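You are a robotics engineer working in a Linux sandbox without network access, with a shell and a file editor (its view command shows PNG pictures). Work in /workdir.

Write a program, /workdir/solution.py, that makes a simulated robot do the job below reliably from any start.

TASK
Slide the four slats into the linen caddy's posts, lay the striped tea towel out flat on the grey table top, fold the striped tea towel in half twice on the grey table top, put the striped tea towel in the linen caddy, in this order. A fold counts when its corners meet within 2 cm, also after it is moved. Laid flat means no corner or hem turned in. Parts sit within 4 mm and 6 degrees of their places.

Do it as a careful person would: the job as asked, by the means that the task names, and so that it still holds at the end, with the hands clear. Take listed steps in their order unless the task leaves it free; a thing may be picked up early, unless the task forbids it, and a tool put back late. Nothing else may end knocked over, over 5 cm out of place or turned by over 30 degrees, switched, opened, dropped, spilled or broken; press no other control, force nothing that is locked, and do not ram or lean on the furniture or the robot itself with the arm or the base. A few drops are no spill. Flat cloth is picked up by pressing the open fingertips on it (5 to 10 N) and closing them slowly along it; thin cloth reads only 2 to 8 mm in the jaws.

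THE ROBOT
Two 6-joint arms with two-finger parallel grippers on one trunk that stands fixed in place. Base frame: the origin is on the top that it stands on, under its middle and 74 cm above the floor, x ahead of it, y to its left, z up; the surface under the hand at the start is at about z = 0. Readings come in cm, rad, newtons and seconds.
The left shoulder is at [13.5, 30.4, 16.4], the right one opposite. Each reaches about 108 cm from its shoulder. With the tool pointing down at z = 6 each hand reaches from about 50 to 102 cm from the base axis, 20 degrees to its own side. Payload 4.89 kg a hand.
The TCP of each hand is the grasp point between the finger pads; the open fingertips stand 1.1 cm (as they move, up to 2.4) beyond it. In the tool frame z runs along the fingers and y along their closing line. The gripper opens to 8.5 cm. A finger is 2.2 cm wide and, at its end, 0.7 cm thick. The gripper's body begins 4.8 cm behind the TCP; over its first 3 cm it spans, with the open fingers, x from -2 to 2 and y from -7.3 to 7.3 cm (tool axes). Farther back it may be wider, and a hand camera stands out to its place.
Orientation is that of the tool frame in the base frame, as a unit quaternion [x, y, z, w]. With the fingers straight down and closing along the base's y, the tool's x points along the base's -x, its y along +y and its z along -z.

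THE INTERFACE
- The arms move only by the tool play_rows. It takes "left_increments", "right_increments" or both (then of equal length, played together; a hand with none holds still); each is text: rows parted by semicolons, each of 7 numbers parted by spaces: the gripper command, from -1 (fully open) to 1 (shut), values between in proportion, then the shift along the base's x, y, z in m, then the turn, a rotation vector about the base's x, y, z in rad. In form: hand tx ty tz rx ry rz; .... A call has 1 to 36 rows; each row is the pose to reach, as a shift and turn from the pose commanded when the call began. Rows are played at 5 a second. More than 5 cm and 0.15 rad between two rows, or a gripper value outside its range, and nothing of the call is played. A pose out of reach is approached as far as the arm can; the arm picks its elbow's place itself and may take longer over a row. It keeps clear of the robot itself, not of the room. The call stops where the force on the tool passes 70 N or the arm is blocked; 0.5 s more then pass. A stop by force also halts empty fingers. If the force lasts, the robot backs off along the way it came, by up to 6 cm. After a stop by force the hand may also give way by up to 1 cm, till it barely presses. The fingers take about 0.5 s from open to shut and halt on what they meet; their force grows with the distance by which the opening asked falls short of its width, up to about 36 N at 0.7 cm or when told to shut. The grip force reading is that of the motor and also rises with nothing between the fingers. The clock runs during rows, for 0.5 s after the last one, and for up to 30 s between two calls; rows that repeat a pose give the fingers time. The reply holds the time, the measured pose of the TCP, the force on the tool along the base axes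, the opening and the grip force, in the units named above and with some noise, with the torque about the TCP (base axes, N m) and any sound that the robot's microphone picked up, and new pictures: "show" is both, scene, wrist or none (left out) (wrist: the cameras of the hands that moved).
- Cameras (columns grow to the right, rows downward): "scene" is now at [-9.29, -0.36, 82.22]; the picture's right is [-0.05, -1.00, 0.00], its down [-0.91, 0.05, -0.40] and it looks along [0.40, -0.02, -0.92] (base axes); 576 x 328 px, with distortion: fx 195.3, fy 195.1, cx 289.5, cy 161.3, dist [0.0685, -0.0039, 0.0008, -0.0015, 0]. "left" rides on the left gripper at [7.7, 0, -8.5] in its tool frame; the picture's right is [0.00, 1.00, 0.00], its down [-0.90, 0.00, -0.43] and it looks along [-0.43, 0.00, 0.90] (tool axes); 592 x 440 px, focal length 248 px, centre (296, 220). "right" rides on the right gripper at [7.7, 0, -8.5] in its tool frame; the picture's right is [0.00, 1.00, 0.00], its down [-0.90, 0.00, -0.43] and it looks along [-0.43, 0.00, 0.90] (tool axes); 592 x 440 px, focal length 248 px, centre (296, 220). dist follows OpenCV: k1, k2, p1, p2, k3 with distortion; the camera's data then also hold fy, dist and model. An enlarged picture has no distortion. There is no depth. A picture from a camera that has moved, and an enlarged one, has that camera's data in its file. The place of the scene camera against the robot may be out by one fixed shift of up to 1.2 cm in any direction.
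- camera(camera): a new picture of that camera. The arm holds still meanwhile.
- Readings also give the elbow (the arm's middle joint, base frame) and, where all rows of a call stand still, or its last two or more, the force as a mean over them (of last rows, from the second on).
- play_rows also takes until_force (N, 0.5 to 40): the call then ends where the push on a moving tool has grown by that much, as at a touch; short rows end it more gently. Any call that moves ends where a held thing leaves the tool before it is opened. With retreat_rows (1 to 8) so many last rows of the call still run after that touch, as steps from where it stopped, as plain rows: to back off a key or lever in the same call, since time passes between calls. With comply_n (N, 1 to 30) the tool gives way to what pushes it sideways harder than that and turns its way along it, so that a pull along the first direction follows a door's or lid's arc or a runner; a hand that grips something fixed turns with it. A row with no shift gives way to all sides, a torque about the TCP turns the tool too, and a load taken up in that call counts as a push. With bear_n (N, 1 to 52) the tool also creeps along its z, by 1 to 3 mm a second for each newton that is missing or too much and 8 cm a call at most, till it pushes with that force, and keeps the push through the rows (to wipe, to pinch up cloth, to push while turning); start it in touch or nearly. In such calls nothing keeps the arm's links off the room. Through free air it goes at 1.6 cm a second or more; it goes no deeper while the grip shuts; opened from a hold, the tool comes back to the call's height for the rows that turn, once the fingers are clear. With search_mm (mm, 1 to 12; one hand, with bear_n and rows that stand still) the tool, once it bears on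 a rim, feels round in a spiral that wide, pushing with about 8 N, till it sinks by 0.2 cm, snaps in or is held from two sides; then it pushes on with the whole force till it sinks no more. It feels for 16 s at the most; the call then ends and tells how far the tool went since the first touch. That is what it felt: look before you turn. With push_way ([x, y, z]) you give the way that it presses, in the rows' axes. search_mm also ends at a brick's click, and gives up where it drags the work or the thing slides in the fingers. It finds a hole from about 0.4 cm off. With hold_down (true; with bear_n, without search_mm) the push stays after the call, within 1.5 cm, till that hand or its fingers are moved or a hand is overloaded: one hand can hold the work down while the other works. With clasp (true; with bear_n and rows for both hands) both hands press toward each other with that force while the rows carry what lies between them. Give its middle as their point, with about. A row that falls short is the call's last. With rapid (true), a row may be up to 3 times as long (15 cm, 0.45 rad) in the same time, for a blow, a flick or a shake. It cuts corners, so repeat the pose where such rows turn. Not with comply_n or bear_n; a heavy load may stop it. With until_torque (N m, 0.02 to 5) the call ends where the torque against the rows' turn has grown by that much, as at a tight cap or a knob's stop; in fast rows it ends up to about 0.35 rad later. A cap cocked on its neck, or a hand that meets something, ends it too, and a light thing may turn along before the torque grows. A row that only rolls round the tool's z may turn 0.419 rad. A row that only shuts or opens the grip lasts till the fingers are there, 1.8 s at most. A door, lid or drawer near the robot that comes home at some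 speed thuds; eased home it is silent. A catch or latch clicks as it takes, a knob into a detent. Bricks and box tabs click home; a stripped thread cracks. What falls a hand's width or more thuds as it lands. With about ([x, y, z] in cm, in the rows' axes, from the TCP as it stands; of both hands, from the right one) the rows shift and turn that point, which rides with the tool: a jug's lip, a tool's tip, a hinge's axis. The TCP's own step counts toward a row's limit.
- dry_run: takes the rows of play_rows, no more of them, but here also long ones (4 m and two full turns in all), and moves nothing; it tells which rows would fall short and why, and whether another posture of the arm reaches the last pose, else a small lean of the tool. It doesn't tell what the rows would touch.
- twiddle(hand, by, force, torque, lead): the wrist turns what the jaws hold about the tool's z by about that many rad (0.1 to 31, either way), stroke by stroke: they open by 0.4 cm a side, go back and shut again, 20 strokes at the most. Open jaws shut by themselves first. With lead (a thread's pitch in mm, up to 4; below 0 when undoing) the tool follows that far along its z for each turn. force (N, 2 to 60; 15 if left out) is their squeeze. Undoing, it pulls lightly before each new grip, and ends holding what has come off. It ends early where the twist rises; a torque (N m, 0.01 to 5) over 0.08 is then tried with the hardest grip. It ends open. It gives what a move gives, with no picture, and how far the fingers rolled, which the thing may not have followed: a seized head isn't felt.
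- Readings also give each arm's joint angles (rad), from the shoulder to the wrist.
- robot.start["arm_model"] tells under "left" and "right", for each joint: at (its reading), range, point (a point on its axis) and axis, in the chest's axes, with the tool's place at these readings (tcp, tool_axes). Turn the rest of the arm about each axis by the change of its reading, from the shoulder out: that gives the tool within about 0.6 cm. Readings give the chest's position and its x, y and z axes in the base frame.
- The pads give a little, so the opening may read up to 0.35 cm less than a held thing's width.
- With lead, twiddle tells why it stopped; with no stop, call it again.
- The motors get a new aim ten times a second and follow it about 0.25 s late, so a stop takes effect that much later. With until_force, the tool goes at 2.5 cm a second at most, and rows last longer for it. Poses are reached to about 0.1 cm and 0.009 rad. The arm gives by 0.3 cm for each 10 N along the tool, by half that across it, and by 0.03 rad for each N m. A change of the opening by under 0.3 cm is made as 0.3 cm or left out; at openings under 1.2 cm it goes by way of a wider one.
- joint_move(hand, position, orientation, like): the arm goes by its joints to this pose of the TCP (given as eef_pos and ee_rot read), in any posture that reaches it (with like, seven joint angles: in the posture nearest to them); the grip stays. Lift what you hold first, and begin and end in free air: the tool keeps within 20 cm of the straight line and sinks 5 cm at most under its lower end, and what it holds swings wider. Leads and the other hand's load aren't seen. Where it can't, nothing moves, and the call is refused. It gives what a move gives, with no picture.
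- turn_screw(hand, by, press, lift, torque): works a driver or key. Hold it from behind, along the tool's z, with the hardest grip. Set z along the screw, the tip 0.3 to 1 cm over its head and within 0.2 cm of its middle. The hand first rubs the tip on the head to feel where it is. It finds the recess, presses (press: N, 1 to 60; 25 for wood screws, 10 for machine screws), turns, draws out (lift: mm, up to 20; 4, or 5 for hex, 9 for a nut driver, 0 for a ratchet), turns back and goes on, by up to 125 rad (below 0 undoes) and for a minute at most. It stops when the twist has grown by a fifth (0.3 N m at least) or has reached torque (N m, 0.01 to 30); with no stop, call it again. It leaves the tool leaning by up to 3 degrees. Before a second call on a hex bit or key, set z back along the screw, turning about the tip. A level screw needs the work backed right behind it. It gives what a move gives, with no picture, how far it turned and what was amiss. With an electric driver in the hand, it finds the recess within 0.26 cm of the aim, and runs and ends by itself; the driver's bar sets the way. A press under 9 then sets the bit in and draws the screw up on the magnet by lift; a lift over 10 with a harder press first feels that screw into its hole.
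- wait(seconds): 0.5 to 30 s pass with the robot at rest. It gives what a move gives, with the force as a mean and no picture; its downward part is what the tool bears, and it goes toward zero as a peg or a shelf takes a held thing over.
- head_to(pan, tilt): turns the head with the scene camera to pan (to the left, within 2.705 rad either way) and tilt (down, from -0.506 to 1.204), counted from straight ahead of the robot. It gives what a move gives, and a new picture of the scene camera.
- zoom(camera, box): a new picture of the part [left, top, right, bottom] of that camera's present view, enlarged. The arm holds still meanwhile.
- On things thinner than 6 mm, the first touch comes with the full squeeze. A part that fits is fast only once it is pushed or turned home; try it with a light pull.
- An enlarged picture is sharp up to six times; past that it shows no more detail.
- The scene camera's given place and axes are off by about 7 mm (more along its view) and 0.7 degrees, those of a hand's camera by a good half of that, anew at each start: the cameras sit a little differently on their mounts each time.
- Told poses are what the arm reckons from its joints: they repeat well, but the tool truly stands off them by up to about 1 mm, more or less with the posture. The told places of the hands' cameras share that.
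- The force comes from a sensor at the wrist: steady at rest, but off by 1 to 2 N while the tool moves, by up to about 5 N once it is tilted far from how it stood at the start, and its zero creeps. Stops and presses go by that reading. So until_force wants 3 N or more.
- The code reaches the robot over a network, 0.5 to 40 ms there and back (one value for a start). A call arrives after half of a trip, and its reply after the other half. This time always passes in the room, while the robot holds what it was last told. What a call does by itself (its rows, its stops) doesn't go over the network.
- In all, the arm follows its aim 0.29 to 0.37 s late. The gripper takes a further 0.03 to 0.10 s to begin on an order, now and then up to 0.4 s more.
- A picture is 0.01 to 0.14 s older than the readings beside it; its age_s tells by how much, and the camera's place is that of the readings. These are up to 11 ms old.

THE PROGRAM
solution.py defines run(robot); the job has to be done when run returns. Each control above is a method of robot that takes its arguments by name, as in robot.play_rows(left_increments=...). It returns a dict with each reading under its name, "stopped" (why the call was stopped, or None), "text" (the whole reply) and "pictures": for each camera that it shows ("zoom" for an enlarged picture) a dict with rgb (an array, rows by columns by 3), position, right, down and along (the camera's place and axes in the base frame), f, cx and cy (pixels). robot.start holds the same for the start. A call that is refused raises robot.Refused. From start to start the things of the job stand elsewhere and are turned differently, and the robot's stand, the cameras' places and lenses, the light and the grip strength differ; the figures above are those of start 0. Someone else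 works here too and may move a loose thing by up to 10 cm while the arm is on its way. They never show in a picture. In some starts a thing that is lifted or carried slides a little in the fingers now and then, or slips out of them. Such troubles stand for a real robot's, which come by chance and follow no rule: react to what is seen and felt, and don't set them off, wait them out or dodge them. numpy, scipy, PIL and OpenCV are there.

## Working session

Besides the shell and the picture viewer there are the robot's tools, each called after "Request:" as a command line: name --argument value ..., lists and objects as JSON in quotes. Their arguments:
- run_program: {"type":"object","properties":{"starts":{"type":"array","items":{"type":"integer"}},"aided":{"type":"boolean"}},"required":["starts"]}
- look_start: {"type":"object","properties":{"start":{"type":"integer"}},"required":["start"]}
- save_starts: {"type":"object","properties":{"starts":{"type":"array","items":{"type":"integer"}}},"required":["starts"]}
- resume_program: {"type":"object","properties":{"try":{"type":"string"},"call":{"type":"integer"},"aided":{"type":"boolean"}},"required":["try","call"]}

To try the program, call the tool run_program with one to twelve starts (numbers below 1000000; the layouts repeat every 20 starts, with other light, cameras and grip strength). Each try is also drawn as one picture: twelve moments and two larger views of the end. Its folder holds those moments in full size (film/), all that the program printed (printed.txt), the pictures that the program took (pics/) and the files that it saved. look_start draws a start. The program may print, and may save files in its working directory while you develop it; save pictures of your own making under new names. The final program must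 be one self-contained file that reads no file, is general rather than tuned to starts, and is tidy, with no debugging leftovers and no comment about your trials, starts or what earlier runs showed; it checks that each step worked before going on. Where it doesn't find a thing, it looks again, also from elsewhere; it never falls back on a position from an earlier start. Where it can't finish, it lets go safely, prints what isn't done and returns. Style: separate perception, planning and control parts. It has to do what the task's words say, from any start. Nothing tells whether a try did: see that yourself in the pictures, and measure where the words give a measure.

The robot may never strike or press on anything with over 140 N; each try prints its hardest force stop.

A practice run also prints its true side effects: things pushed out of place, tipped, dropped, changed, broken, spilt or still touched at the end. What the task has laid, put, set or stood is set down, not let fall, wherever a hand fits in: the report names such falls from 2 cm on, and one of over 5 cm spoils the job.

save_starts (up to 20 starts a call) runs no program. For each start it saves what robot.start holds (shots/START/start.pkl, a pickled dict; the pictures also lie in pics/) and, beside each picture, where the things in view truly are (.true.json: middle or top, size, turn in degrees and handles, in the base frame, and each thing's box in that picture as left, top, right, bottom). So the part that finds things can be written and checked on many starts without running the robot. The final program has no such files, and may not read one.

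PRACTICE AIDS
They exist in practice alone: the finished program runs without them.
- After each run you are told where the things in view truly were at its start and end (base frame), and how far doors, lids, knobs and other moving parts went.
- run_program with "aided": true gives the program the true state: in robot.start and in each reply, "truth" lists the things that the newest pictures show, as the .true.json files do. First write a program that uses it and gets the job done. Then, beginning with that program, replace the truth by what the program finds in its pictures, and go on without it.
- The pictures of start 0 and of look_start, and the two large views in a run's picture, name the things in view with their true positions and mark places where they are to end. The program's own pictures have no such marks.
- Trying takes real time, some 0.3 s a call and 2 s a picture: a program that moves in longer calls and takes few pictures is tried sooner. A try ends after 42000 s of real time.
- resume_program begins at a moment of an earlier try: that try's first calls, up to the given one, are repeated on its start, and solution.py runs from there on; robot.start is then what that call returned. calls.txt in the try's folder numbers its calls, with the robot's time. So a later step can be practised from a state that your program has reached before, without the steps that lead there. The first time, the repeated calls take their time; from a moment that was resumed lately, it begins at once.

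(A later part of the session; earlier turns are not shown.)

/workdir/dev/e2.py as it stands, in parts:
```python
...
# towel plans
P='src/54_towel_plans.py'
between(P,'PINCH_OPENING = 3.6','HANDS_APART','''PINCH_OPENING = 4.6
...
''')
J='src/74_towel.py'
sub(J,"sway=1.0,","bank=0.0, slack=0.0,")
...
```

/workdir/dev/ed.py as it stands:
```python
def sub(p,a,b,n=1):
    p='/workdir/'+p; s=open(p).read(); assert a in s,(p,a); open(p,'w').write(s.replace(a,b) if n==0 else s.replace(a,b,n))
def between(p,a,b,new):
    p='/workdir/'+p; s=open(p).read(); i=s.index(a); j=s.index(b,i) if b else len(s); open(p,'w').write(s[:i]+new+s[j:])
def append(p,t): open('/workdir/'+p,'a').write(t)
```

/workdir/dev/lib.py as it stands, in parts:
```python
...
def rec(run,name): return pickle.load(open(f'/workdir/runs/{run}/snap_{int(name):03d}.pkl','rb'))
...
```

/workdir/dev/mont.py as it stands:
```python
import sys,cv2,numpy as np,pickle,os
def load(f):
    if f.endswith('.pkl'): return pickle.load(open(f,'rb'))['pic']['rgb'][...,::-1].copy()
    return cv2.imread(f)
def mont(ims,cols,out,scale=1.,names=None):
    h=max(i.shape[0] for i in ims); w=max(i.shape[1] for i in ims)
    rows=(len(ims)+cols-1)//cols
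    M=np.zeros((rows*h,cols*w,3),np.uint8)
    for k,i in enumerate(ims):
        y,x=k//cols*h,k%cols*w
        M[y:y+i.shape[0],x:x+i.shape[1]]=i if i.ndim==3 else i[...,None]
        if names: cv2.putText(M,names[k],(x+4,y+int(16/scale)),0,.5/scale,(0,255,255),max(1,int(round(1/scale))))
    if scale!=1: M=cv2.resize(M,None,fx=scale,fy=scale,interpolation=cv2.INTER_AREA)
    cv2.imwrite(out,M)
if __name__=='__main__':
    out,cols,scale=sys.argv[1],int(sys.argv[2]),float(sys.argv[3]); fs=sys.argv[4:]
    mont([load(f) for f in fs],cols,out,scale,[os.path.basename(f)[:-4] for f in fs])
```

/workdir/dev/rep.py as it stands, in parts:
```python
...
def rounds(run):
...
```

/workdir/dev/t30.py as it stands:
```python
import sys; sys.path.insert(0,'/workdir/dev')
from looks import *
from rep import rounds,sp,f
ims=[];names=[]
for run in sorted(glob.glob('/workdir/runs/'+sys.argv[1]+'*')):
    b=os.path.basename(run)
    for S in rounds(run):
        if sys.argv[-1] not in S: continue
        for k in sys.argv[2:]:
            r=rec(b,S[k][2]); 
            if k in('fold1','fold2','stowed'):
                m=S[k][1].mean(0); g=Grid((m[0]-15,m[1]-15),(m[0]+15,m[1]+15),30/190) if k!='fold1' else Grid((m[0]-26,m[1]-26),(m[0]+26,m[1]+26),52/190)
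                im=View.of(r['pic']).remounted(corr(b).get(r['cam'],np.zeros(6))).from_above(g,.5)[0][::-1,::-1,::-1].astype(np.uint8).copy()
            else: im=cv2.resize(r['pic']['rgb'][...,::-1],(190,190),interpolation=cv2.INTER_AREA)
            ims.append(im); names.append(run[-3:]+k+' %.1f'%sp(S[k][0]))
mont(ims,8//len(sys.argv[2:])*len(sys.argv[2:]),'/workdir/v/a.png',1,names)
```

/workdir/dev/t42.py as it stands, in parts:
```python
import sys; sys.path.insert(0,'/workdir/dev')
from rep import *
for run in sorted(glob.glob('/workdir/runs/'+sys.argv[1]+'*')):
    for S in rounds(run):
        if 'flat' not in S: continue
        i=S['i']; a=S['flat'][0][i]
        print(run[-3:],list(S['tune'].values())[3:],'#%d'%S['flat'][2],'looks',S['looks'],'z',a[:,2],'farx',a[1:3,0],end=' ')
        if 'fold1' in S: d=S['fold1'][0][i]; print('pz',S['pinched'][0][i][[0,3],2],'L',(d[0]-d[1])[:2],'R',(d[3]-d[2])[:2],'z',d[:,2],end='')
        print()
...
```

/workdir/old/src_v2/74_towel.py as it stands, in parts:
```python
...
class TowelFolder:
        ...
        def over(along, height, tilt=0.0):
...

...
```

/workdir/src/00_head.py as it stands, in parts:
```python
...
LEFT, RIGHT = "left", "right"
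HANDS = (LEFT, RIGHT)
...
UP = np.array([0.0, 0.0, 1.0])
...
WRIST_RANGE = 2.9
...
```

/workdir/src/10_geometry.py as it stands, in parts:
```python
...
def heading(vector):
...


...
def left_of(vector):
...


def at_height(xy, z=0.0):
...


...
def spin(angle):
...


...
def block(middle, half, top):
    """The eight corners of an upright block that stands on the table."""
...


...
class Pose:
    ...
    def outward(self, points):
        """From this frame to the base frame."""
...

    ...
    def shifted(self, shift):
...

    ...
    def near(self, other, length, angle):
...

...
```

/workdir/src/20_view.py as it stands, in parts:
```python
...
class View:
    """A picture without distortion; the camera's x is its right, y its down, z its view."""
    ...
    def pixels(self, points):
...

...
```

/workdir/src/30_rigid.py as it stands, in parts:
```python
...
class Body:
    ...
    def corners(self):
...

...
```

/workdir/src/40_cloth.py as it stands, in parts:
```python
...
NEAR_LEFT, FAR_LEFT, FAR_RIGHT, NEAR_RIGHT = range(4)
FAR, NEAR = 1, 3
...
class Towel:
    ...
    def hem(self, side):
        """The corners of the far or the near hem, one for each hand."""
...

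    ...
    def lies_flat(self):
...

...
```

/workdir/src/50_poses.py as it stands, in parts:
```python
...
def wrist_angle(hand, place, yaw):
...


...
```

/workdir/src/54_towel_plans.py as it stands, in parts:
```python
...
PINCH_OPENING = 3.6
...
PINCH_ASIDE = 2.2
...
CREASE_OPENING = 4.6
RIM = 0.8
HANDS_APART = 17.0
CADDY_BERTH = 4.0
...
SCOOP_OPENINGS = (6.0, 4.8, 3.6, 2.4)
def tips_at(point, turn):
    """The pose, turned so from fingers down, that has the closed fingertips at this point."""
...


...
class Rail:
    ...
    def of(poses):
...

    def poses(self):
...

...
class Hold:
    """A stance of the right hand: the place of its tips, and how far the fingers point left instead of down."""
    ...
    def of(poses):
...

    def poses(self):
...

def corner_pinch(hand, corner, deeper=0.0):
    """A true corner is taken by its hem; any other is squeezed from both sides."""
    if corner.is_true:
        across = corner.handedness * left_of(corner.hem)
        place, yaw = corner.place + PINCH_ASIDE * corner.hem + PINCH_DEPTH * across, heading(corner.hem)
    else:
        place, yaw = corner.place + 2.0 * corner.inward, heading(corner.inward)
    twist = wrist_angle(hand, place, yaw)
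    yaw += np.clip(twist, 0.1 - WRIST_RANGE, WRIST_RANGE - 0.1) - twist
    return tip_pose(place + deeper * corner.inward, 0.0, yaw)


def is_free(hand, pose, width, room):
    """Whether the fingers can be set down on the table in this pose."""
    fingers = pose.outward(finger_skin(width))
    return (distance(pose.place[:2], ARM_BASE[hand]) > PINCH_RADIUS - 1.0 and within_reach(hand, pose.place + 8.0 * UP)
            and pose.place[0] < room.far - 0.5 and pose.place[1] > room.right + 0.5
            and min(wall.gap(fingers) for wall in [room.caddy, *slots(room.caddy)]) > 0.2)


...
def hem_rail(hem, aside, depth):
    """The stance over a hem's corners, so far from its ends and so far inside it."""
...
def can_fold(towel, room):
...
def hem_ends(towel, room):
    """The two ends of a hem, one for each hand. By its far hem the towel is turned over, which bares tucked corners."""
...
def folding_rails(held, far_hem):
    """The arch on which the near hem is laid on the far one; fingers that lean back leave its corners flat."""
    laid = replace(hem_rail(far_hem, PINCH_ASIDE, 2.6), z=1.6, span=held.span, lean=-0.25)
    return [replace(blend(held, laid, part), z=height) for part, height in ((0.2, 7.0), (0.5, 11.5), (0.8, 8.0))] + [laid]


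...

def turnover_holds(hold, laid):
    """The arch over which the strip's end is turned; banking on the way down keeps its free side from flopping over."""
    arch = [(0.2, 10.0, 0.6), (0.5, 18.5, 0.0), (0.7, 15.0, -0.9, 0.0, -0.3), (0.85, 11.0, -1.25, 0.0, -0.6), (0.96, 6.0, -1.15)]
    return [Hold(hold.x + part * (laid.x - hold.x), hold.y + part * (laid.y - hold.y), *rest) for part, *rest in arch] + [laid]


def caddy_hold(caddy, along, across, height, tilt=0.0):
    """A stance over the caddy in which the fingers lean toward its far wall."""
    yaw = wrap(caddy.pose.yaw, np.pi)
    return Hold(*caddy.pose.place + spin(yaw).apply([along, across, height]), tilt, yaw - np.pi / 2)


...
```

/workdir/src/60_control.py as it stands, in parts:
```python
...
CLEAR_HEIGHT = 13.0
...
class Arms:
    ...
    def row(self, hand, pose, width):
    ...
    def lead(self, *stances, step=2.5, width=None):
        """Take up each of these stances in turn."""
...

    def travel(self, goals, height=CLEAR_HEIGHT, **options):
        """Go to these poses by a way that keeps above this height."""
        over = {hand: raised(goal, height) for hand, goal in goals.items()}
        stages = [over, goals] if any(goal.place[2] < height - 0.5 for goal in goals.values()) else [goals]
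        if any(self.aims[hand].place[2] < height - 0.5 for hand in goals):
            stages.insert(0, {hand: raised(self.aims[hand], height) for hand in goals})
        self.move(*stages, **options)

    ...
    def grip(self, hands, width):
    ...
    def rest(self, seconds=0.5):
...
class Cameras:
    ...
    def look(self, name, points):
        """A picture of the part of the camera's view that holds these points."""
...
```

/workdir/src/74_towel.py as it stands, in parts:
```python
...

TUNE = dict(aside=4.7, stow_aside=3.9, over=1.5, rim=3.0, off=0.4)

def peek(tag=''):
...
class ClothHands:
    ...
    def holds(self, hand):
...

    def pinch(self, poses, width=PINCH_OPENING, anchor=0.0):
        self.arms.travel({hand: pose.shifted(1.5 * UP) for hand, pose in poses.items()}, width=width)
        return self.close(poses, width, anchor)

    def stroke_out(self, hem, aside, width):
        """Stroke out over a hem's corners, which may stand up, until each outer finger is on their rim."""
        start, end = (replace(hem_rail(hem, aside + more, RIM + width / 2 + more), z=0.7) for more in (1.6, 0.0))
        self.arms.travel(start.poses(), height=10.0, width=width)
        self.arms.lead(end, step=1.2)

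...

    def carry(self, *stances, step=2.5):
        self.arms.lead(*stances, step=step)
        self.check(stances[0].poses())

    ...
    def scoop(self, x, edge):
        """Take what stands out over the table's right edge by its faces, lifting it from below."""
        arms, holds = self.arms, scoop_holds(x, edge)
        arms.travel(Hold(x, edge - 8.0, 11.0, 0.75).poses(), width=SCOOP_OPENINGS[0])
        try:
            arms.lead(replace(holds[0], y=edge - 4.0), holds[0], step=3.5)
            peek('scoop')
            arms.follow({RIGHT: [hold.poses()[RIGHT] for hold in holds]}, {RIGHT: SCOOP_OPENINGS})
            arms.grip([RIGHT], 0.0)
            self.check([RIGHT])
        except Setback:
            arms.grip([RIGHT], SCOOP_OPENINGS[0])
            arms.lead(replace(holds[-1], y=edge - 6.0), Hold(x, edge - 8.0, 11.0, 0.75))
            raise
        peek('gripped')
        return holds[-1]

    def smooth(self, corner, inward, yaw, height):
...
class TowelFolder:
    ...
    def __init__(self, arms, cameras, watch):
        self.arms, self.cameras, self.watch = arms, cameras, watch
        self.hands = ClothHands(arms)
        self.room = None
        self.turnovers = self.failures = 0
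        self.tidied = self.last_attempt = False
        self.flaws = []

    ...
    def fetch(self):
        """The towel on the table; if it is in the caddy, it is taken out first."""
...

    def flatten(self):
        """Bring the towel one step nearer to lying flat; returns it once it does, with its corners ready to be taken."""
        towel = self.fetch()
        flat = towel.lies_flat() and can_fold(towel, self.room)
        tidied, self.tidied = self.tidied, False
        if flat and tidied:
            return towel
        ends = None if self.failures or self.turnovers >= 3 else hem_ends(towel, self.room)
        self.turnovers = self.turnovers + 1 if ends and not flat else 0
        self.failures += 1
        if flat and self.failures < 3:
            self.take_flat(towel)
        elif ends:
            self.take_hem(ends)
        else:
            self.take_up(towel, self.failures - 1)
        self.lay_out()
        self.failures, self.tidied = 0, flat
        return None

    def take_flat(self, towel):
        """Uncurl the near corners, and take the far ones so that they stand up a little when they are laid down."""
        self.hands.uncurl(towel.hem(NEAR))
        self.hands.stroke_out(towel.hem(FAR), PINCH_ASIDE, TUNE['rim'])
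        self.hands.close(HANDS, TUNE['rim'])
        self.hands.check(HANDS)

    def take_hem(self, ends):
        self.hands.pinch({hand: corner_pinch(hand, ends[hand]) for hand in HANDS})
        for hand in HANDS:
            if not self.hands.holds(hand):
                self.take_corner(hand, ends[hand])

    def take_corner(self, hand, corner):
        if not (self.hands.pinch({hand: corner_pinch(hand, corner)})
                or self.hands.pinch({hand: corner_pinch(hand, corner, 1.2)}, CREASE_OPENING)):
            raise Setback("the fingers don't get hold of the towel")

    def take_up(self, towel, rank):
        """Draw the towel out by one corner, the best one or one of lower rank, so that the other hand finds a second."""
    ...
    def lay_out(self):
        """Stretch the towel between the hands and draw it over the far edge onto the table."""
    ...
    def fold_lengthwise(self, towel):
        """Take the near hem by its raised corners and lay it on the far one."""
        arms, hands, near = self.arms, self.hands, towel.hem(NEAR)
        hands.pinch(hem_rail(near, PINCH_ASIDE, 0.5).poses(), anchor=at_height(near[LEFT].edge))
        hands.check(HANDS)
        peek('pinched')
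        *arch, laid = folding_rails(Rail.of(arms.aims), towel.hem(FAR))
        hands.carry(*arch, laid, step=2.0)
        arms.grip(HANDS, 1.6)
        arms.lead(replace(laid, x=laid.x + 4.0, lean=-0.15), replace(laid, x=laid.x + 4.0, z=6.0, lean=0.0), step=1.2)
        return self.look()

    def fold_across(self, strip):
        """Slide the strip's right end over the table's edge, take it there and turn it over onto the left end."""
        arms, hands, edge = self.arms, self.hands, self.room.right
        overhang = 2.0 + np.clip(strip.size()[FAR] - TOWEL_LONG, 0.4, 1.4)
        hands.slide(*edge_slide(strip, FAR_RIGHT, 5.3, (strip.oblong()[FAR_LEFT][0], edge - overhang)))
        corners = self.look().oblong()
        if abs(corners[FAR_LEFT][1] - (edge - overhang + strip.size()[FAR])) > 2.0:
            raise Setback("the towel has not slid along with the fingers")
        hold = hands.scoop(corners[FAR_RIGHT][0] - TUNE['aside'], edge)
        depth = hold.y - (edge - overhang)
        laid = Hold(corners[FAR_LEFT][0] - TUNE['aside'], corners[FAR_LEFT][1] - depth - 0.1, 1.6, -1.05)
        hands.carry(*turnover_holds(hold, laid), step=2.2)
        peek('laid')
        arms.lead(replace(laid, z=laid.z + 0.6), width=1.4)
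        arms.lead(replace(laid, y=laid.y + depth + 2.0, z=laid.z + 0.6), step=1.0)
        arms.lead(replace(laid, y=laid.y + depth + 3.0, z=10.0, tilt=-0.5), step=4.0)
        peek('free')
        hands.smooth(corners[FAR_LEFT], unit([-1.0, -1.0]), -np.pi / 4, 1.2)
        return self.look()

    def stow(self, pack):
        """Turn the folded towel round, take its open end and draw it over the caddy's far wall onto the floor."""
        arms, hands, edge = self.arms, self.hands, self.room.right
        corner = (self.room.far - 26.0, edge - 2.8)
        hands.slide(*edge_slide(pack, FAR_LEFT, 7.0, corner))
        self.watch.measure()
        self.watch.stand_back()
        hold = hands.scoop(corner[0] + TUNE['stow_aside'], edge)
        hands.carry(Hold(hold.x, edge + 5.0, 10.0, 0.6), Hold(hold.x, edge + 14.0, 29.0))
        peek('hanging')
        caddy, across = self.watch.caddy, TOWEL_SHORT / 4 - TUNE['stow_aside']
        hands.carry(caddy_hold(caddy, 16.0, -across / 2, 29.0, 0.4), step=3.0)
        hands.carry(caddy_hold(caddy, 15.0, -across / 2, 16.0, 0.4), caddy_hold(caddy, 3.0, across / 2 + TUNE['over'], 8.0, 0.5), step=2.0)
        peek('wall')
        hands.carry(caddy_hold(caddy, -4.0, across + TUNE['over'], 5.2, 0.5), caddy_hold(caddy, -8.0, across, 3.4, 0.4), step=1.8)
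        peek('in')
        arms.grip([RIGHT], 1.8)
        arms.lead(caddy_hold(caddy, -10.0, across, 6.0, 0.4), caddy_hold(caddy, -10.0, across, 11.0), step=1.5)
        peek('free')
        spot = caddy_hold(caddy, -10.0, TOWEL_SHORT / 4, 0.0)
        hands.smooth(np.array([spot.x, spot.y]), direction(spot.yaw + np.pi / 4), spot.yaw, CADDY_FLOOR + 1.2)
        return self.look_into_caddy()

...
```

```bash
cd /workdir && cat src/70_survey.py; cat src/20_view.py
```

```text
# ======================================================================================
# The job: keeping track of the caddy
# ======================================================================================

OUT_OF_SIGHT = {LEFT: hand_pose([58.0, 30.0, 36.0], 0.0), RIGHT: hand_pose([58.0, -12.0, 36.0], 0.0)}
OUT_OF_THE_WAY = {LEFT: hand_pose([48.0, 54.0, 30.0], 0.0), RIGHT: hand_pose([48.0, -42.0, 30.0], 0.0)}
FAR_ASIDE = OUT_OF_THE_WAY | {RIGHT: hand_pose([48.0, -66.0, 30.0], 0.0)}
WORK_AREA = block((45.0, -3.0), (30.0, 62.0), POST_TOP)


class CaddyWatch:
    """Knows where the caddy is, which of its sides are filled, and where the loose slats are."""

    def __init__(self, arms, cameras):
        self.arms, self.cameras = arms, cameras
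        self.caddy = None
        self.filled = set()
        self.loose = []

    def get_bearings(self):
        """Find the caddy and calibrate both hand cameras on it."""
        self.arms.grip(HANDS, SLAT_OPENING)
        self.search()
        for hand in HANDS:
            self.calibrate(hand)
        return self.caddy

    def stand_back(self):
        self.arms.travel(OUT_OF_THE_WAY)

    def seated(self, caddy=None):
        return [slots(caddy or self.caddy)[side] for side in sorted(self.filled)]

    def overview(self):
        self.arms.travel(OUT_OF_SIGHT)
        return self.cameras.look("scene", WORK_AREA)

    def view_from(self, hand, pose, points):
        self.arms.travel(OUT_OF_THE_WAY | {hand: pose})
        self.arms.rest()
        return self.cameras.look(hand, points)

    def search(self):
        """Find the caddy roughly: from the head, or failing that from a hand."""
        caddy = spot_caddy(self.overview())
        for y in (10.0, 35.0, -15.0):
            caddy = caddy or spot_caddy(self.view_from(LEFT, viewpoint([45.0, y, 0.0], 0.0, 0.1, 46.0), WORK_AREA))
        if caddy is None:
            raise Setback("the caddy is not to be seen")
        self.caddy = self.turned_like_before(caddy)

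    def turned_like_before(self, caddy):
        before = self.caddy.pose.yaw if self.caddy else 0.0
        return caddy.at(Pose(caddy.pose.place, spin(before + wrap(caddy.pose.yaw - before, np.pi))))

    def surroundings(self):
        return self.caddy.pose.outward(block((0.0, 0.0), CADDY_HALF + 2.5, POST_TOP))

    def sighting(self, view, freedom, least=0.75):
        """The caddy fitted to a picture, from where it was or else from where it is spotted."""
        for spot in (lambda _: self.caddy, spot_caddy):
            guess = spot(view)
            if guess is not None:
                guess = self.turned_like_before(guess)
                fit = fit_body([view], guess, freedom, [*self.seated(guess), *self.loose])
                if fit.agreement > least:
                    return fit
        return None

    def viewpoints(self, hand):
        """Poses round the caddy from which this hand sees it; those farther aside come first."""
        for aside, yaw, side in itertools.product((15.0, 6.0), (0.0, -np.pi / 2, -np.pi / 4), (1, -1)):
            yaw *= SIDE[hand]
            pose = viewpoint(self.caddy.pose.place + at_height(side * aside * left_of(direction(yaw)), 3.0), yaw, 0.1, 36.0)
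            if within_reach(hand, pose.place) and distance(pose.place, OUT_OF_THE_WAY[OTHER[hand]].place) > 20.0:
                yield pose

    def calibrate(self, hand):
        """Look at the caddy from several sides to learn how this hand's camera is mounted."""
        correction = self.cameras.corrections[hand] = np.zeros(6)
        views = [self.view_from(hand, pose, self.surroundings()) for pose in itertools.islice(self.viewpoints(hand), 4)]
        for least in (0.5, 0.75):
            fits = [self.sighting(view.remounted(correction), NEARLY_ON_TABLE, least) for view in views]
            sightings = [replace(fit.matches[0], view=view) for view, fit in zip(views, fits) if fit]
            correction, caddy, error = calibrate(sightings, self.caddy)
        if len(sightings) < 3 or error > 0.6:
            raise Setback(f"the {hand} camera's views of the caddy don't agree")
        self.cameras.corrections[hand], self.caddy = correction, caddy

    def measure(self, hand=LEFT, aside=0.0):
        """Look at the caddy from above and take its place from that."""
        for _ in range(2):
            pose = viewpoint(self.caddy.pose.place + [0.0, aside, 3.0], 0.0, 0.1, 38.0)
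            view = self.view_from(hand, pose, self.surroundings())
            fit = self.sighting(view, ON_TABLE)
            if fit:
                self.caddy = fit.body
                return view
            self.search()
        raise Setback("the caddy can't be made out clearly")

    def check_slats(self):
        """Measure the caddy and forget every slat that isn't where it should be."""
        view = self.measure(aside=5.0)
        for side in sorted(self.filled):
            slot = slots(self.caddy)[side]
            others = [self.caddy, *self.loose, *(slots(self.caddy)[other] for other in self.filled - {side})]
            fit = fit_body([view], slot, ON_TABLE / 20, others, 5)
            if fit.agreement < 0.5 or not fit.body.pose.near(slot.pose, SLAT_THICKNESS + 0.2, 0.1):
                self.filled.remove(side)
        if self.loose:
            view = self.cameras.look(LEFT, np.concatenate([slat.corners() for slat in self.loose]))
            fits = [fit_body([view], slat, ON_TABLE / 10, self.beside(slat), 5) for slat in self.loose]
            self.loose = [slat for slat, fit in zip(self.loose, fits) if fit.agreement > 0.5]

    def beside(self, slat):
        return [self.caddy, *self.seated(), *(other for other in self.loose if other is not slat)]

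    def missing(self):
        """The lengths of the slats that aren't accounted for."""
        return set(Counter(map(slat_length, slots(self.caddy))) - Counter(map(slat_length, self.seated() + self.loose)))

    def inspect(self, place, yaw):
        """Look for slats round a place, from above it and from both sides of this direction."""
        middle, yaw = at_height(place, 2.0), easier_yaw(LEFT, place, yaw)
        poses = [viewpoint(middle + at_height(aside * left_of(direction(yaw))), yaw, 0.1, 40.0)
                 for aside in np.linspace(-18.0, 18.0, 13)]
        poses = [pose for pose in poses if within_reach(LEFT, pose.place)]
        if len(poses) < 5:
            return
        above = min(poses[2:-2], key=lambda pose: distance(pose.place, middle))
        views = [self.view_from(LEFT, pose, block(place, (18.0, 18.0), POST_TOP))
                 for pose in (poses[0], above, poses[-1])]
        while self.missing():
            found = find_slats(views, middle, self.caddy, self.seated() + self.loose, self.missing())
            known = len(self.filled) + len(self.loose)
            for slat in found:
                sides = {side for side, slot in enumerate(slots(self.caddy)) if sits_in(slat, slot)}
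                self.filled |= sides
                self.loose += [] if sides or slat_length(slat) not in self.missing() else [slat]
            if len(self.filled) + len(self.loose) == known:
                break

    def take_stock(self, last_seen=None):
        """Account for all four slats, looking first where one was last seen and then everywhere."""
        self.check_slats()
        if self.missing() and last_seen is not None:
            self.inspect(last_seen.place, last_seen.yaw)
        if self.missing():
            known = [*self.seated(), *self.loose]
            patches = spot_green(self.overview())
            patches.sort(key=lambda patch: any(slat.gap([at_height(patch[0], 3.0)]) < 3.0 for slat in known))
            for place, yaw in patches:
                if self.missing():
                    self.inspect(place, yaw)


# ======================================================================================
# Perception: pictures
# ======================================================================================

@dataclass(frozen=True)
class View:
    """A picture without distortion; the camera's x is its right, y its down, z its view."""
    rgb: np.ndarray
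    camera: Pose
    focal: float
    centre: np.ndarray

    @staticmethod
    def of(picture):
        axes = np.array([picture["right"], picture["down"], picture["along"]], float)
        camera = Pose(np.array(picture["position"], float), Rotation.from_matrix(axes.T))
        centre = np.array([picture["cx"], picture["cy"]], float) - 0.5
        return View(np.asarray(picture["rgb"]), camera, float(picture["f"]), centre)

    @property
    def size(self):
        return np.array(self.rgb.shape[1::-1])

    def remounted(self, correction):
        return replace(self, camera=self.camera.nudged(correction))

    def pixels(self, points):
        points = np.asarray(points, float)
        local = self.camera.inward(points.reshape(-1, 3)).reshape(points.shape)
        return self.centre + self.focal * local[..., :2] / np.maximum(local[..., 2:], 0.1)

    def shows(self, pixels, margin=0):
        return np.all((pixels >= margin) & (pixels <= self.size - 1 - margin), axis=-1)

    def colours(self, pixels):
        return cv2.remap(self.rgb.astype(np.float32), pixels.astype(np.float32), None,
                         cv2.INTER_LINEAR, borderMode=cv2.BORDER_REPLICATE)

    def from_above(self, grid, z):
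        """The picture laid on a level plane, and the cells that it covers."""
        pixels = self.pixels(grid.points(z))
        return self.colours(pixels), self.shows(pixels)


LIGHTNESS, WARMTH, GREENNESS = range(3)


def tones(rgb):
    """Lightness, warmth (red over blue) and greenness, on a logarithmic scale."""
    red, green, blue = np.moveaxis(np.log(rgb + 12.0), -1, 0)
    return np.stack([(red + green + blue) / 3, red - blue, green - (0.7 * red + 0.3 * blue)], -1)


def tones_against_table(rgb, seen=None):
    """Tones of a picture, counted from those of the table, which is its commonest greyish colour."""
    tone = tones(cv2.GaussianBlur(rgb.astype(np.float32), (0, 0), 0.7))
    samples = tone.reshape(-1, 3) if seen is None else tone[seen]
    counts, bins = np.histogram(samples[:, WARMTH], np.arange(-0.4, 0.25, 0.02))
    warmth = bins[np.argmax(ndimage.uniform_filter1d(counts, 3))] + 0.01
    table = samples[np.abs(samples[:, WARMTH] - warmth) < 0.06]
    return tone - np.median(table if len(table) else samples, axis=0)
```

```bash
cd /workdir && python3 dev/t42.py 069 fold2 | grep -B1 fold2 | cut -c1-170; grep -l dry_run runs/*/calls.txt 2>/dev/null | head -3; grep -rh -A2 "dry_run" runs/0[0-4]*/log.txt 2>/dev/null | head -5 | cut -c1-300; grep -rn "dry_run" dev/*.py | head -5 | cut -c1-220; cat dev/lib.py dev/looks.py | head -60
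```

```text
121 [1.0, 0.25, 0.9, 0.0, 2.9, 1.4] #372 looks 0 z [1.6 0.1 0.1 0.8] farx [63.6 63.8] pz [3.5 3. ] L [-1.  0.] R [0.  0.5] z [0.7 0.1 0.1 0.7]
   fold2     #414 1.5 (0.0 0.0 0.1) (-1.1 0.1 0.4) (0.0 -0.3 0.3) (0.1 -0.2 1.2)
--
124 [1.7, 0.55, 0.9, 1.0, 2.9, 2.4] #373 looks 0 z [1.3 0.2 1.3 1.1] farx [68.3 68. ] pz [3.3 3.3] L [-1.4  0. ] R [-1.  0.] z [1.  0.1 1.  0.6]
   fold2     #413 1.7 (0.0 0.0 0.1) (-1.7 0.0 0.4) (-1.1 -0.3 0.5) (0.0 -0.3 0.3)
--
126 [1.0, 0.25, 0.5, 0.0, 2.9, 1.4] #365 looks 0 z [1.4 0.1 0.5 1.4] farx [64.1 63.3] pz [2.8 3.5] L [ 1.4 -0.3] R [-0.4  0.3] z [0.1 0.1 0.3 0.4]
   fold2     #407 2.9 (0.0 0.0 0.1) (1.5 -0.4 0.1) (1.7 -1.7 0.7) (2.2 -1.7 0.8)
runs/004_start1/calls.txt
runs/049_start2/calls.txt
dev/base0.py:68:    r=g.r.dry_run(**{h+'_increments':row}); print('DRY',h,p,(R*DOWN.inv()).as_euler('ZYX',degrees=True).round(),r['text'][:330].replace('\n',' | '))
dev/base11.py:79:    return arms.robot.dry_run(**texts)['text']
dev/base12.py:79:    return arms.robot.dry_run(**texts)['text']
dev/harness.py:21:                hs = [h for h in HANDS if h + '_increments' in kw] or (HANDS if name != 'dry_run' else [])
dev/x7.py:79:    return arms.robot.dry_run(**texts)['text']
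import glob,pickle,json,sys,time,os
for _f in sorted(glob.glob('/workdir/src/*.py')): exec(compile(open(_f).read(),_f,'exec'),globals())
from mont import mont
np.set_printoptions(precision=3,suppress=True,linewidth=170)
def snap(run,name): return View.of(pickle.load(open(f'/workdir/runs/{run}/snap_{name}.pkl','rb'))['pic'])
def truth0(s): return json.load(open(f'/workdir/shots/{s%20}/pics/000_scene.true.json'))['things']
def drawm(m,pose,s=2):
    im=cv2.resize(m.view.rgb[...,::-1],None,fx=s,fy=s,interpolation=cv2.INTER_CUBIC); e=m.errors(pose)
    for p,q,x in zip(m.view.pixels(pose.outward(m.points)),m.pixels,e):
        cv2.circle(im,tuple(np.round((p+.5)*s-.5).astype(int).tolist()),1,(255,0,0) if abs(x)<1 else (0,0,255),-1)
    return im
def rec(run,name): return pickle.load(open(f'/workdir/runs/{run}/snap_{int(name):03d}.pkl','rb'))
def tagged(run,tag):
    L=open(f'/workdir/runs/{run}/log.txt').read().split('\n')
    return ['%03d'%int(L[i-1].split()[0][1:]) for i,l in enumerate(L) if l.startswith(tag)]
def pics(run,pat=''):
    return ['%03d'%int(l.split()[0][1:]) for l in open(f'/workdir/runs/{run}/log.txt') if ' PIC ' in l and pat in l]
def u8(x,lo=0,hi=1): return np.clip((np.asarray(x,float)-lo)/(hi-lo)*255,0,255).astype(np.uint8)
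def room_of(s):
    T=truth0(s); c=[t for t in T if t['name']=='linen caddy'][0]; tb=[t for t in T if 'table' in t['name']][0]
    return Room(tb['top'][0]+39.5,tb['top'][1]-59.45,caddy_body(Pose(at_height(c['centre']),spin(np.radians(c['yaw']-90)))))
def draw_towel(v,room,truth=None,box=((-46,3),(-2,72)),scale=1.):
    rgb,seen=v.from_above(TOWEL_MAP,CLOTH_TOP); im=rgb[...,::-1].astype(np.uint8).copy(); im[~seen]=0; t=Towel.on_table(v,room)
    px=lambda p: tuple(int(round(x)) for x in TOWEL_MAP.cells(p)[::-1])
    if t:
        cv2.polylines(im,[np.array([px(p) for p in t.outline])],True,(0,0,255),1)
        for c in t.corners:
            cv2.circle(im,px(c.place),4,(0,255,0) if c.is_true else (255,0,255),1)
            if c.score>0: cv2.line(im,px(c.place),px(c.place+5*c.score*c.hem),(0,200,0),2)
    for th in truth or []:
        for c in th.get('own_corners',[]): cv2.circle(im,px(c),2,(255,0,0),-1)
    a=TOWEL_MAP.cells([room.far+box[0][0],room.right+box[1][0]]).astype(int).clip(0); b=TOWEL_MAP.cells([room.far+box[0][1],room.right+box[1][1]]).astype(int)
    im=im[a[0]:b[0],a[1]:b[1]][::-1,::-1]
    return t,cv2.resize(im,None,fx=scale,fy=scale,interpolation=cv2.INTER_AREA)
import sys; sys.path.insert(0,'/workdir/dev')
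from lib import *
import re
def corr(run):
    L=[l for l in open(f'/workdir/runs/{run}/log.txt') if l.startswith('CORR')]
    return {l.split()[1]:np.array(l.split()[2:],float) for l in L}
if __name__=='__main__':
  scale=float(sys.argv[1]); rows=[]
  for run in sys.argv[2:]:
    run=os.path.basename(run); s=int(run.split('start')[1]); ims=[]
    for p in pics(run,'k/overview'):
        r=rec(run,p); t,im=draw_towel(View.of(r['pic']).remounted(corr(run).get(r['cam'],np.zeros(6))),room_of(s),r['truth'],scale=scale)
        im=np.ascontiguousarray(im); cv2.putText(im,f'{s}:{p}',(2,12),0,.4,(0,255,255)); ims.append(im)
    rows.append(ims)
  n=max(map(len,rows)); n=min(n,int(1600/rows[0][0].shape[1]))
  mont([im for r in rows for im in r+[r[0]*0]*(-len(r)%n)],n,'/workdir/v/a.png')
```

```bash
cd /workdir && grep -h -i -m3 "short\|reach" runs/049_start2/printed.txt runs/049_start2/log.txt runs/004_start1/printed.txt 2>/dev/null | cut -c1-400; grep -h "DRY" runs/004_start1/printed.txt | cut -c1-330 | sed -n '1,2p;8,10p'; python3 dev/t30.py 071 fold1 fold2 stowed
```

```text
(43, -30) 1 -90 0 every row is in reach
(43, -30) 1 -90 8 TRAVEL a pose is out of reach
(43, -30) 1 -90 14 TRAVEL a pose is out of reach
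  NOTE right hand out of reach, approached as far as the arm can: row 9 (row 9: the arm would meet the robot's body; short by 1.5 cm and 0.0 rad)
  NOTE left hand out of reach, approached as far as the arm can: row 5 (row 5: joint 3 at its end (1 is at the shoulder); short by 0.3 cm and 0.052 rad)
  NOTE right hand out of reach, approached as far as the arm can: row 8 (row 8: the arm would meet the robot's body; short by 0.5 cm and 0.0 rad)
DRY right [36, -51, 2.6] [0. 0. 0.] every row is in reach
DRY right [33, -51, 2.6] [0. 0. 0.] every row is in reach
DRY right [30, -51, 2.6] [0. 0. 0.] every row is in reach
DRY right [36, -51, 2.6] [0. 0. 0.] every row is in reach
DRY right [33, -51, 2.6] [0. 0. 0.] every row is in reach
DRY right [30, -51, 2.6] [90.  0.  0.] every row is in reach
DRY right [27, -51, 2.6] [90.  0.  0.] right hand would fall short: row 1 (row 1: the arm would meet the robot's body; short by 2.1 cm and 0.175 rad; no clear posture reaches the last pose from here; it does with the tool turned by [-0.192, -0.192, 0.0] rad about the base axes)
DRY right [24, -51, 2.6] [90.  0.  0.] right hand would fall short: row 1 (row 1: the arm would meet the robot's body; short by 4.4 cm and 0.314 rad; another posture of the arm reaches the last pose)
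```

View /workdir/v/a.png

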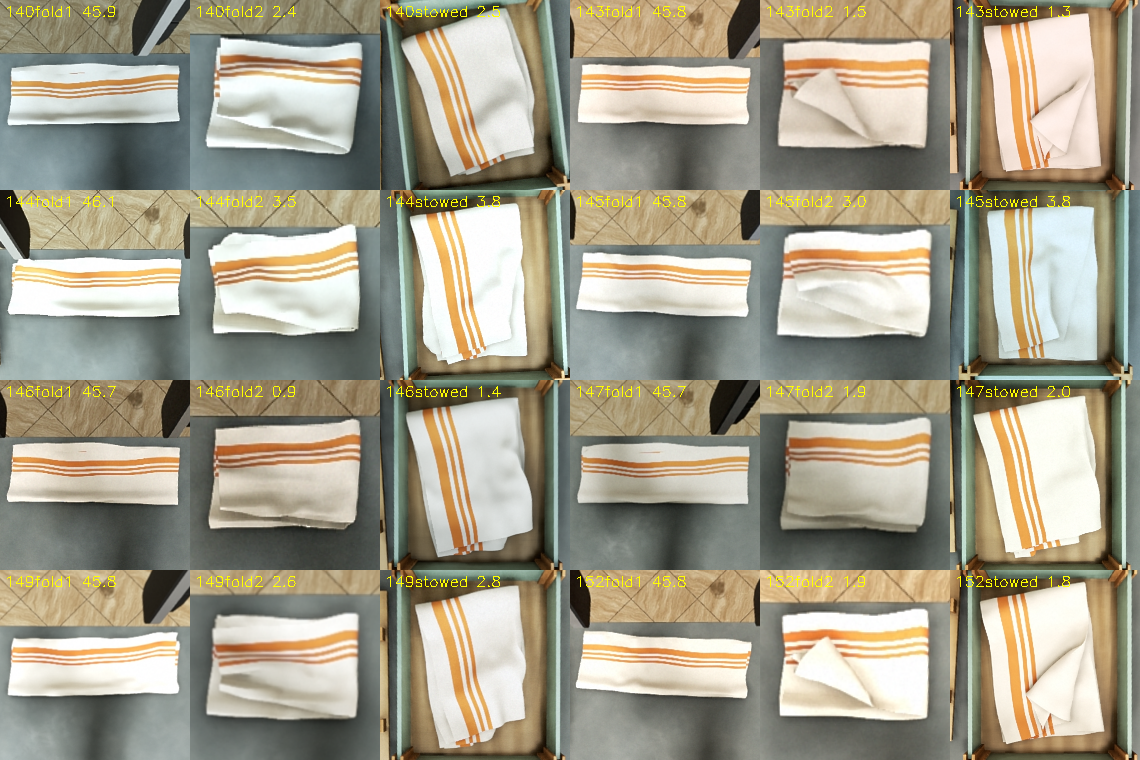

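```bash
cd /workdir && cat > /tmp/a.py <<'EOF'
import sys; sys.path.insert(0,'/workdir/dev')
from lib import *
ims=[]
for run in ('071_start141','071_start140'):
    r=rec(run,3); v=View.of(r['pic']); print(v.size,v.focal,v.camera.place)
    im=v.rgb[...,::-1].copy()
    for p in [(33,-13,0),(33,-59,0),(64,-59,0),(64,-13,0),(28,-66,0),(38,-50,0),(31,-3,0)]:
        cv2.circle(im,tuple(int(x) for x in v.pixels(np.array(p,float))),4,(0,0,255),1)
    ims.append(im)
mont(ims,2,'/workdir/v/a.png',1)
EOF
python3 /tmp/a.py
```

```text
[576 326] 349.5 [-9.79 -1.69 82.02]
[576 326] 369.7 [-9.38 -0.34 82.15]
```

View /workdir/v/a.png

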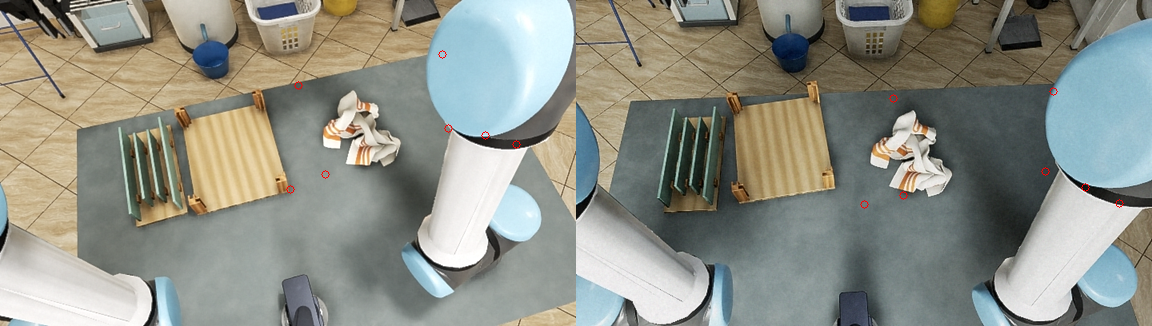

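```bash
cd /workdir && cat > dev/t46.py <<'EOF'
import sys; sys.path.insert(0,'/workdir/dev')
from looks import *
from rep import rounds
ims=[];names=[]
for run in sorted(sum([glob.glob('/workdir/runs/%s*'%r) for r in sys.argv[1:]],[])):
    b=os.path.basename(run)
    for S in rounds(run):
        if 'pinched' not in S or 'fold1' not in S: continue
        i=S['i']; a=S['flat'][0][i]; d=S['fold1'][0][i]; p=S['pinched'][0][i]
        r=rec(b,S['pinched'][2]); v=View.of(r['pic'])
        pose=Pose(np.array(r['last']['right_eef_pos']),Rotation.from_quat(r['last']['right_ee_rot']))
        q=v.pixels(pose.outward([1.5,0,2.2])); h=int(4.2*v.focal/12)
        im=cv2.getRectSubPix(np.ascontiguousarray(v.rgb[...,::-1]),(2*h,2*h),tuple(map(float,q)))
        e=(d[3]-d[2])[:2]+[S['tune'].get('reach',2.9)-2.9,0]
        ims.append((p[3,2],cv2.resize(im,(160,160),interpolation=cv2.INTER_AREA),'p%.1f %.1f,%.1f z%.1f'%(p[3,2],*e,d[3,2])))
ims.sort(key=lambda x:x[0])
mont([x[1] for x in ims],9,'/workdir/v/a.png',1,[x[2] for x in ims])
EOF
python3 dev/t46.py 069 071
```

```text
(no output)
```

View /workdir/v/a.png

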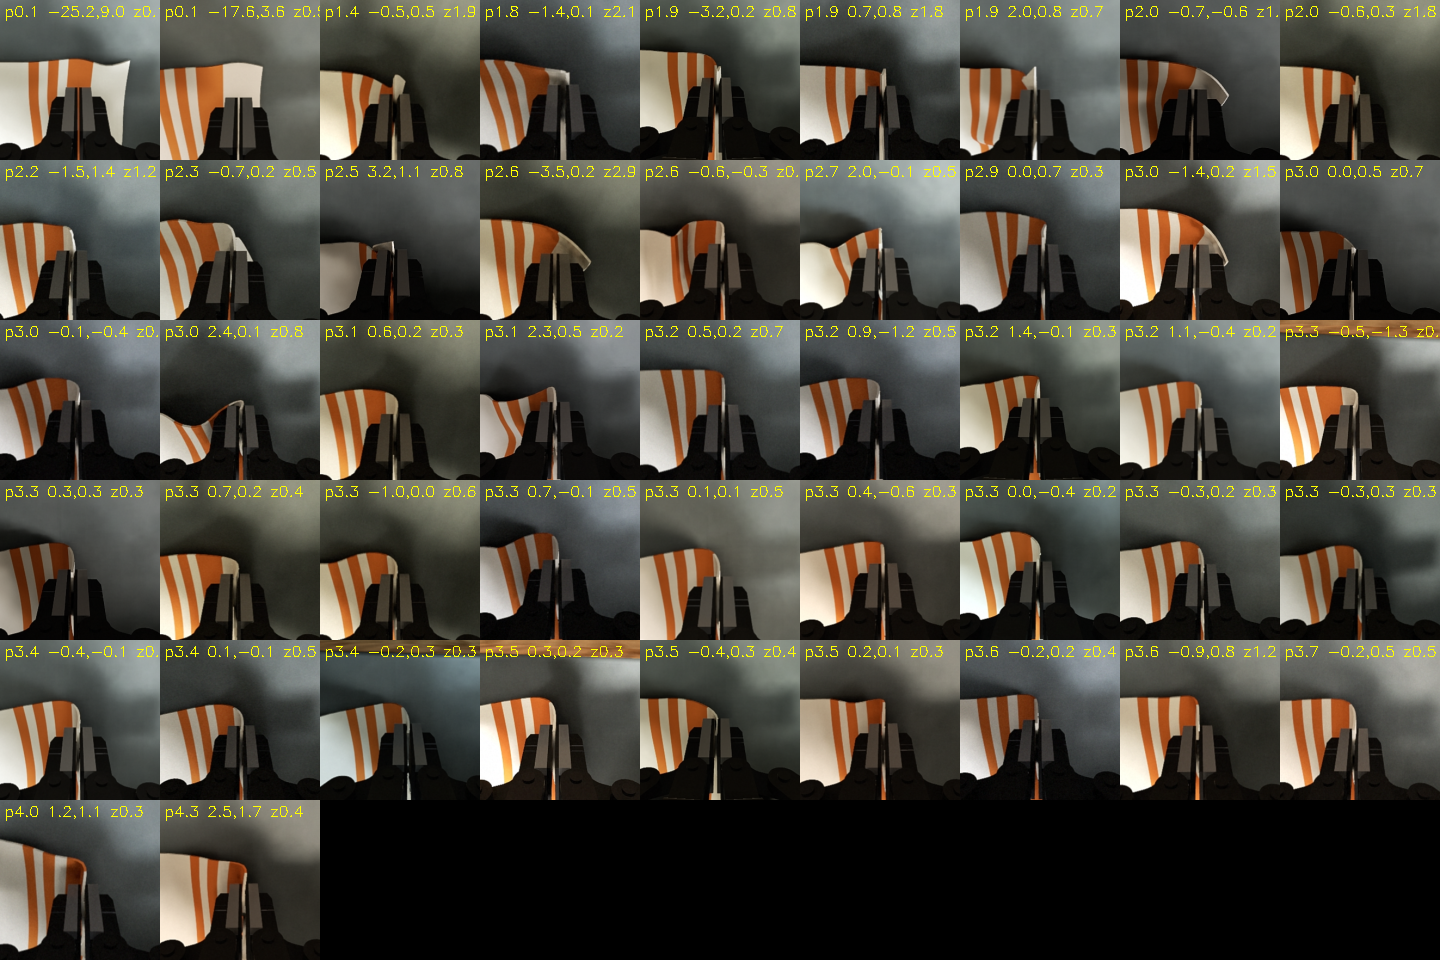

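```bash
cd /workdir && cp -r src old/src_v9 && cat dev/ed.py && cd dev && cat > /tmp/e1.py <<'EOF'
import sys; sys.path.insert(0,'/workdir/dev')
from ed import *
T='src/74_towel.py'; P='src/54_towel_plans.py'; C='src/60_control.py'
sub(T,"TUNE = dict(aside=4.7, stow_aside=3.9, over=1.5, rim=3.0, off=0.4)","TUNE = dict(aside=4.7, stow_aside=3.9, over=1.5, off=0.4, tip=0.0, wide=3.6, bank=0.6, early=0.0, inset=0.0, bend=1.15)")
between(T,"    def stroke_out(self, hem","    def carry(","")
between(T,"    def flatten(self):","    def take_hem(",'''    def flatten(self):
        """Bring the towel one step nearer to lying flat; returns it once it does, with its corners ready to be taken."""
        towel = self.fetch()
        flat = towel.lies_flat() and can_fold(towel, self.room)
        if flat and self.corners_stand(towel.hem(NEAR)):
            return towel
        ends = None if self.failures or self.turnovers >= 3 else hem_ends(towel, self.room)
        self.turnovers = self.turnovers + 1 if ends and not flat else 0
        self.failures += 1
        if ends:
            self.take_hem(ends)
        else:
            self.take_up(towel, self.failures - 1)
        self.lay_out()
        self.failures = 0
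        return None

    def corners_stand(self, hem):
        """Whether the rim stands up a little at both of these corners, so that the jaws will get it by its faces."""
        rail, views = replace(hem_rail(hem, PINCH_ASIDE, 0.5), z=5.0), {hand: [] for hand in HANDS}
        for ahead in (9.0, 0.0):
            self.arms.travel(replace(rail, x=rail.x + ahead).poses(), height=7.0, width=PINCH_OPENING)
            self.arms.rest()
            for hand in HANDS:
                views[hand].append(self.cameras.look(hand, block(hem[hand].place + 2.5 * hem[hand].inward, (4.5, 4.5), 2.0)))
        return all(rim_height(views[hand], hem[hand]) > 0.85 for hand in HANDS)

''')
sub(T,"self.arms.travel({hand: pose.shifted(1.5 * UP) for hand, pose in poses.items()}, width=width)","self.arms.travel({hand: pose.shifted(1.5 * UP) for hand, pose in poses.items()}, height, width=width)")
sub(T,"def pinch(self, poses, width=PINCH_OPENING, anchor=0.0):","def pinch(self, poses, width=PINCH_OPENING, anchor=0.0, height=CLEAR_HEIGHT):")
sub(T,"anchor=at_height(near[LEFT].edge))","anchor=at_height(near[LEFT].edge), height=0.0)")
sub(T,"self.hands.pinch({hand: corner_pinch(hand, ends[hand]) for hand in HANDS})","self.hands.pinch({hand: corner_pinch(hand, ends[hand]) for hand in HANDS}, TUNE['wide'])")
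sub(T,"if not (self.hands.pinch({hand: corner_pinch(hand, corner)})","if not (self.hands.pinch({hand: corner_pinch(hand, corner)}, TUNE['wide'])")
sub(T,"self.tidied = self.last_attempt = False","self.last_attempt = False")
sub(T,'''            arms.grip([RIGHT], SCOOP_OPENINGS[0])
            arms.lead(replace(holds[-1], y=edge - 6.0), Hold(x, edge - 8.0, 11.0, 0.75))
            raise
        peek('gripped')
        return holds[-1]
''','''            self.leave_edge(holds[-1])
            raise
        peek('gripped')
        return holds[-1]

    def leave_edge(self, hold):
        self.arms.grip([RIGHT], SCOOP_OPENINGS[0])
        self.arms.lead(replace(hold, y=hold.y - 5.0), Hold(hold.x, hold.y - 7.5, 11.0, 0.75), step=3.5)

    def bend_up(self, x, edge):
        """Bend up the corners of a hem that lies at this x and stands out over the table's right edge."""
        bent, eased_off = bending_holds(self.scoop(x - 0.8, edge))
        try:
            self.arms.lead(bent, eased_off, step=3.0)
        finally:
            self.leave_edge(eased_off)
        peek('bent')
''')
sub(T,"        hold = hands.scoop(corners[FAR_RIGHT][0] - TUNE['aside'], edge)","        hands.bend_up(corners[FAR_RIGHT][0], edge)\n        hold = hands.scoop(corners[FAR_RIGHT][0] - TUNE['aside'], edge)")
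sub(T,"hands.carry(*turnover_holds(hold, laid), step=2.2)","hands.carry(*self.turnover(hold, laid), step=2.2)")
sub(T,"    def stow(self, pack):",'''    def turnover(self, hold, laid):
        """The arch for the second fold, banked as much as the arm allows."""
        arches = [turnover_holds(hold, laid, part) for part in (1.0, 0.8, 0.6, 0.3)]
        return next((arch for arch in arches if self.arms.can_lead(*arch)), arches[-1])

    def stow(self, pack):''')
sub(P,"RIM = 0.8\n","")
between(P,"def corner_pinch(","def is_free(",'''def corner_pinch(hand, corner, deeper=0.0):
    """A true corner is taken by its hem, with the outer fingertip down on the table; any other from both sides."""
    place, yaw, lean = corner.place + 2.0 * corner.inward, heading(corner.inward), np.zeros(2)
    if corner.is_true:
        across = corner.handedness * left_of(corner.hem)
        place, yaw = corner.place + PINCH_ASIDE * corner.hem + (TUNE['wide'] / 2 - 0.6) * across, heading(corner.hem)
        lean = TUNE['tip'] * left_of(-across)
    twist = wrist_angle(hand, place, yaw)
    yaw += np.clip(twist, 0.1 - WRIST_RANGE, WRIST_RANGE - 0.1) - twist
    return tips_at(at_height(place + deeper * corner.inward), Rotation.from_rotvec(at_height(lean)) * spin(yaw))


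''')
sub(P,"hem_rail(far_hem, PINCH_ASIDE, 2.6)","hem_rail(far_hem, PINCH_ASIDE, 2.15)")
between(P,"def turnover_holds(","def caddy_hold(",'''def bending_holds(hold):
    """The stances in which the held hem band is bent up well, and then about as far as it stays by itself."""
    return [replace(hold, x=hold.x - 1.55 * (1 - np.cos(angle)), z=hold.z + 1.55 * np.sin(angle), bank=-angle)
            for angle in (TUNE['bend'], TUNE['bend'] - 0.8)]


def turnover_holds(hold, laid, banking):
    """The arch over which the strip's end is turned; banking on the way down keeps its free side from flopping over."""
    bank, early, inset = -banking * TUNE['bank'], TUNE['early'], TUNE['inset']
    arch = [(0.2, 0.0, 10.0, 0.6, 0.0), (0.5, 0.3 * inset, 18.5, 0.0, early * bank), (0.7, 0.6 * inset, 15.0, -0.9, (1 + early) * bank / 2),
            (0.85, inset, 11.0, -1.25, bank), (0.96, 0.8 * inset, 6.0, -1.15, 0.0)]
    return [Hold(hold.x + part * (laid.x - hold.x) - nearer, hold.y + part * (laid.y - hold.y), height, tilt, 0.0, bank)
            for part, nearer, height, tilt, bank in arch] + [laid]


''')
sub(C,"    def travel(self, goals",'''    def can_lead(self, *stances):
        paths = {hand: [stance.poses()[hand] for stance in stances] for hand in stances[0].poses()}
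        texts = {f"{hand}_increments": "; ".join(self.row(hand, pose, self.widths[hand]) for pose in path)
                 for hand, path in paths.items()}
        with suppress(self.robot.Refused):
            return "fall short" not in self.robot.dry_run(**texts)["text"]
        return False

    def travel(self, goals''')
EOF
python3 /tmp/e1.py; cd /workdir; cat >> src/40_cloth.py <<'EOF'


def rim_height(views, corner):
    return 0.0
EOF
cat dev/smoke7.py | head -70
```

```text
def sub(p,a,b,n=1):
    p='/workdir/'+p; s=open(p).read(); assert a in s,(p,a); open(p,'w').write(s.replace(a,b) if n==0 else s.replace(a,b,n))
def between(p,a,b,new):
    p='/workdir/'+p; s=open(p).read(); i=s.index(a); j=s.index(b,i) if b else len(s); open(p,'w').write(s[:i]+new+s[j:])
def append(p,t): open('/workdir/'+p,'a').write(t)
from smoke import *
import lib
for run,ps in (('056_start44',(235,254,273)),):
    rb=Fake(); arms=Arms(rb); cams=Cameras(rb,arms); w=CaddyWatch(arms,cams); f=TowelFolder(arms,cams,w); w.caddy=room_of(int(run[-2:])).caddy
    V=[View.of(rec(run,p)['pic']).remounted(corr(run)['right']) for p in ps]; cams.look=lambda *a:V[0]
    f.hands.touch=lambda h: arms.shift([h],-1.*UP); f.hands.tighten=lambda s:42.5; w.measure=lambda:None; f.look_into_caddy=lambda:None
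    t=f.spread(); print(rb.t)
    f.take_up(t,0); print(rb.t)
    cams.look=lambda *a:V[1]; s=f.fold_lengthwise(t); print(s.size(),s.unevenness())
    try: f.fold_across(s)
    except Setback as e: print(e)
    cams.look=lambda *a:V[2]; f.stow(f.look()); print(rb.t)
    cams.look=lambda *a:V[0]
    try: print(f.put_away(2))
    except Setback as e: print('X',e)
```

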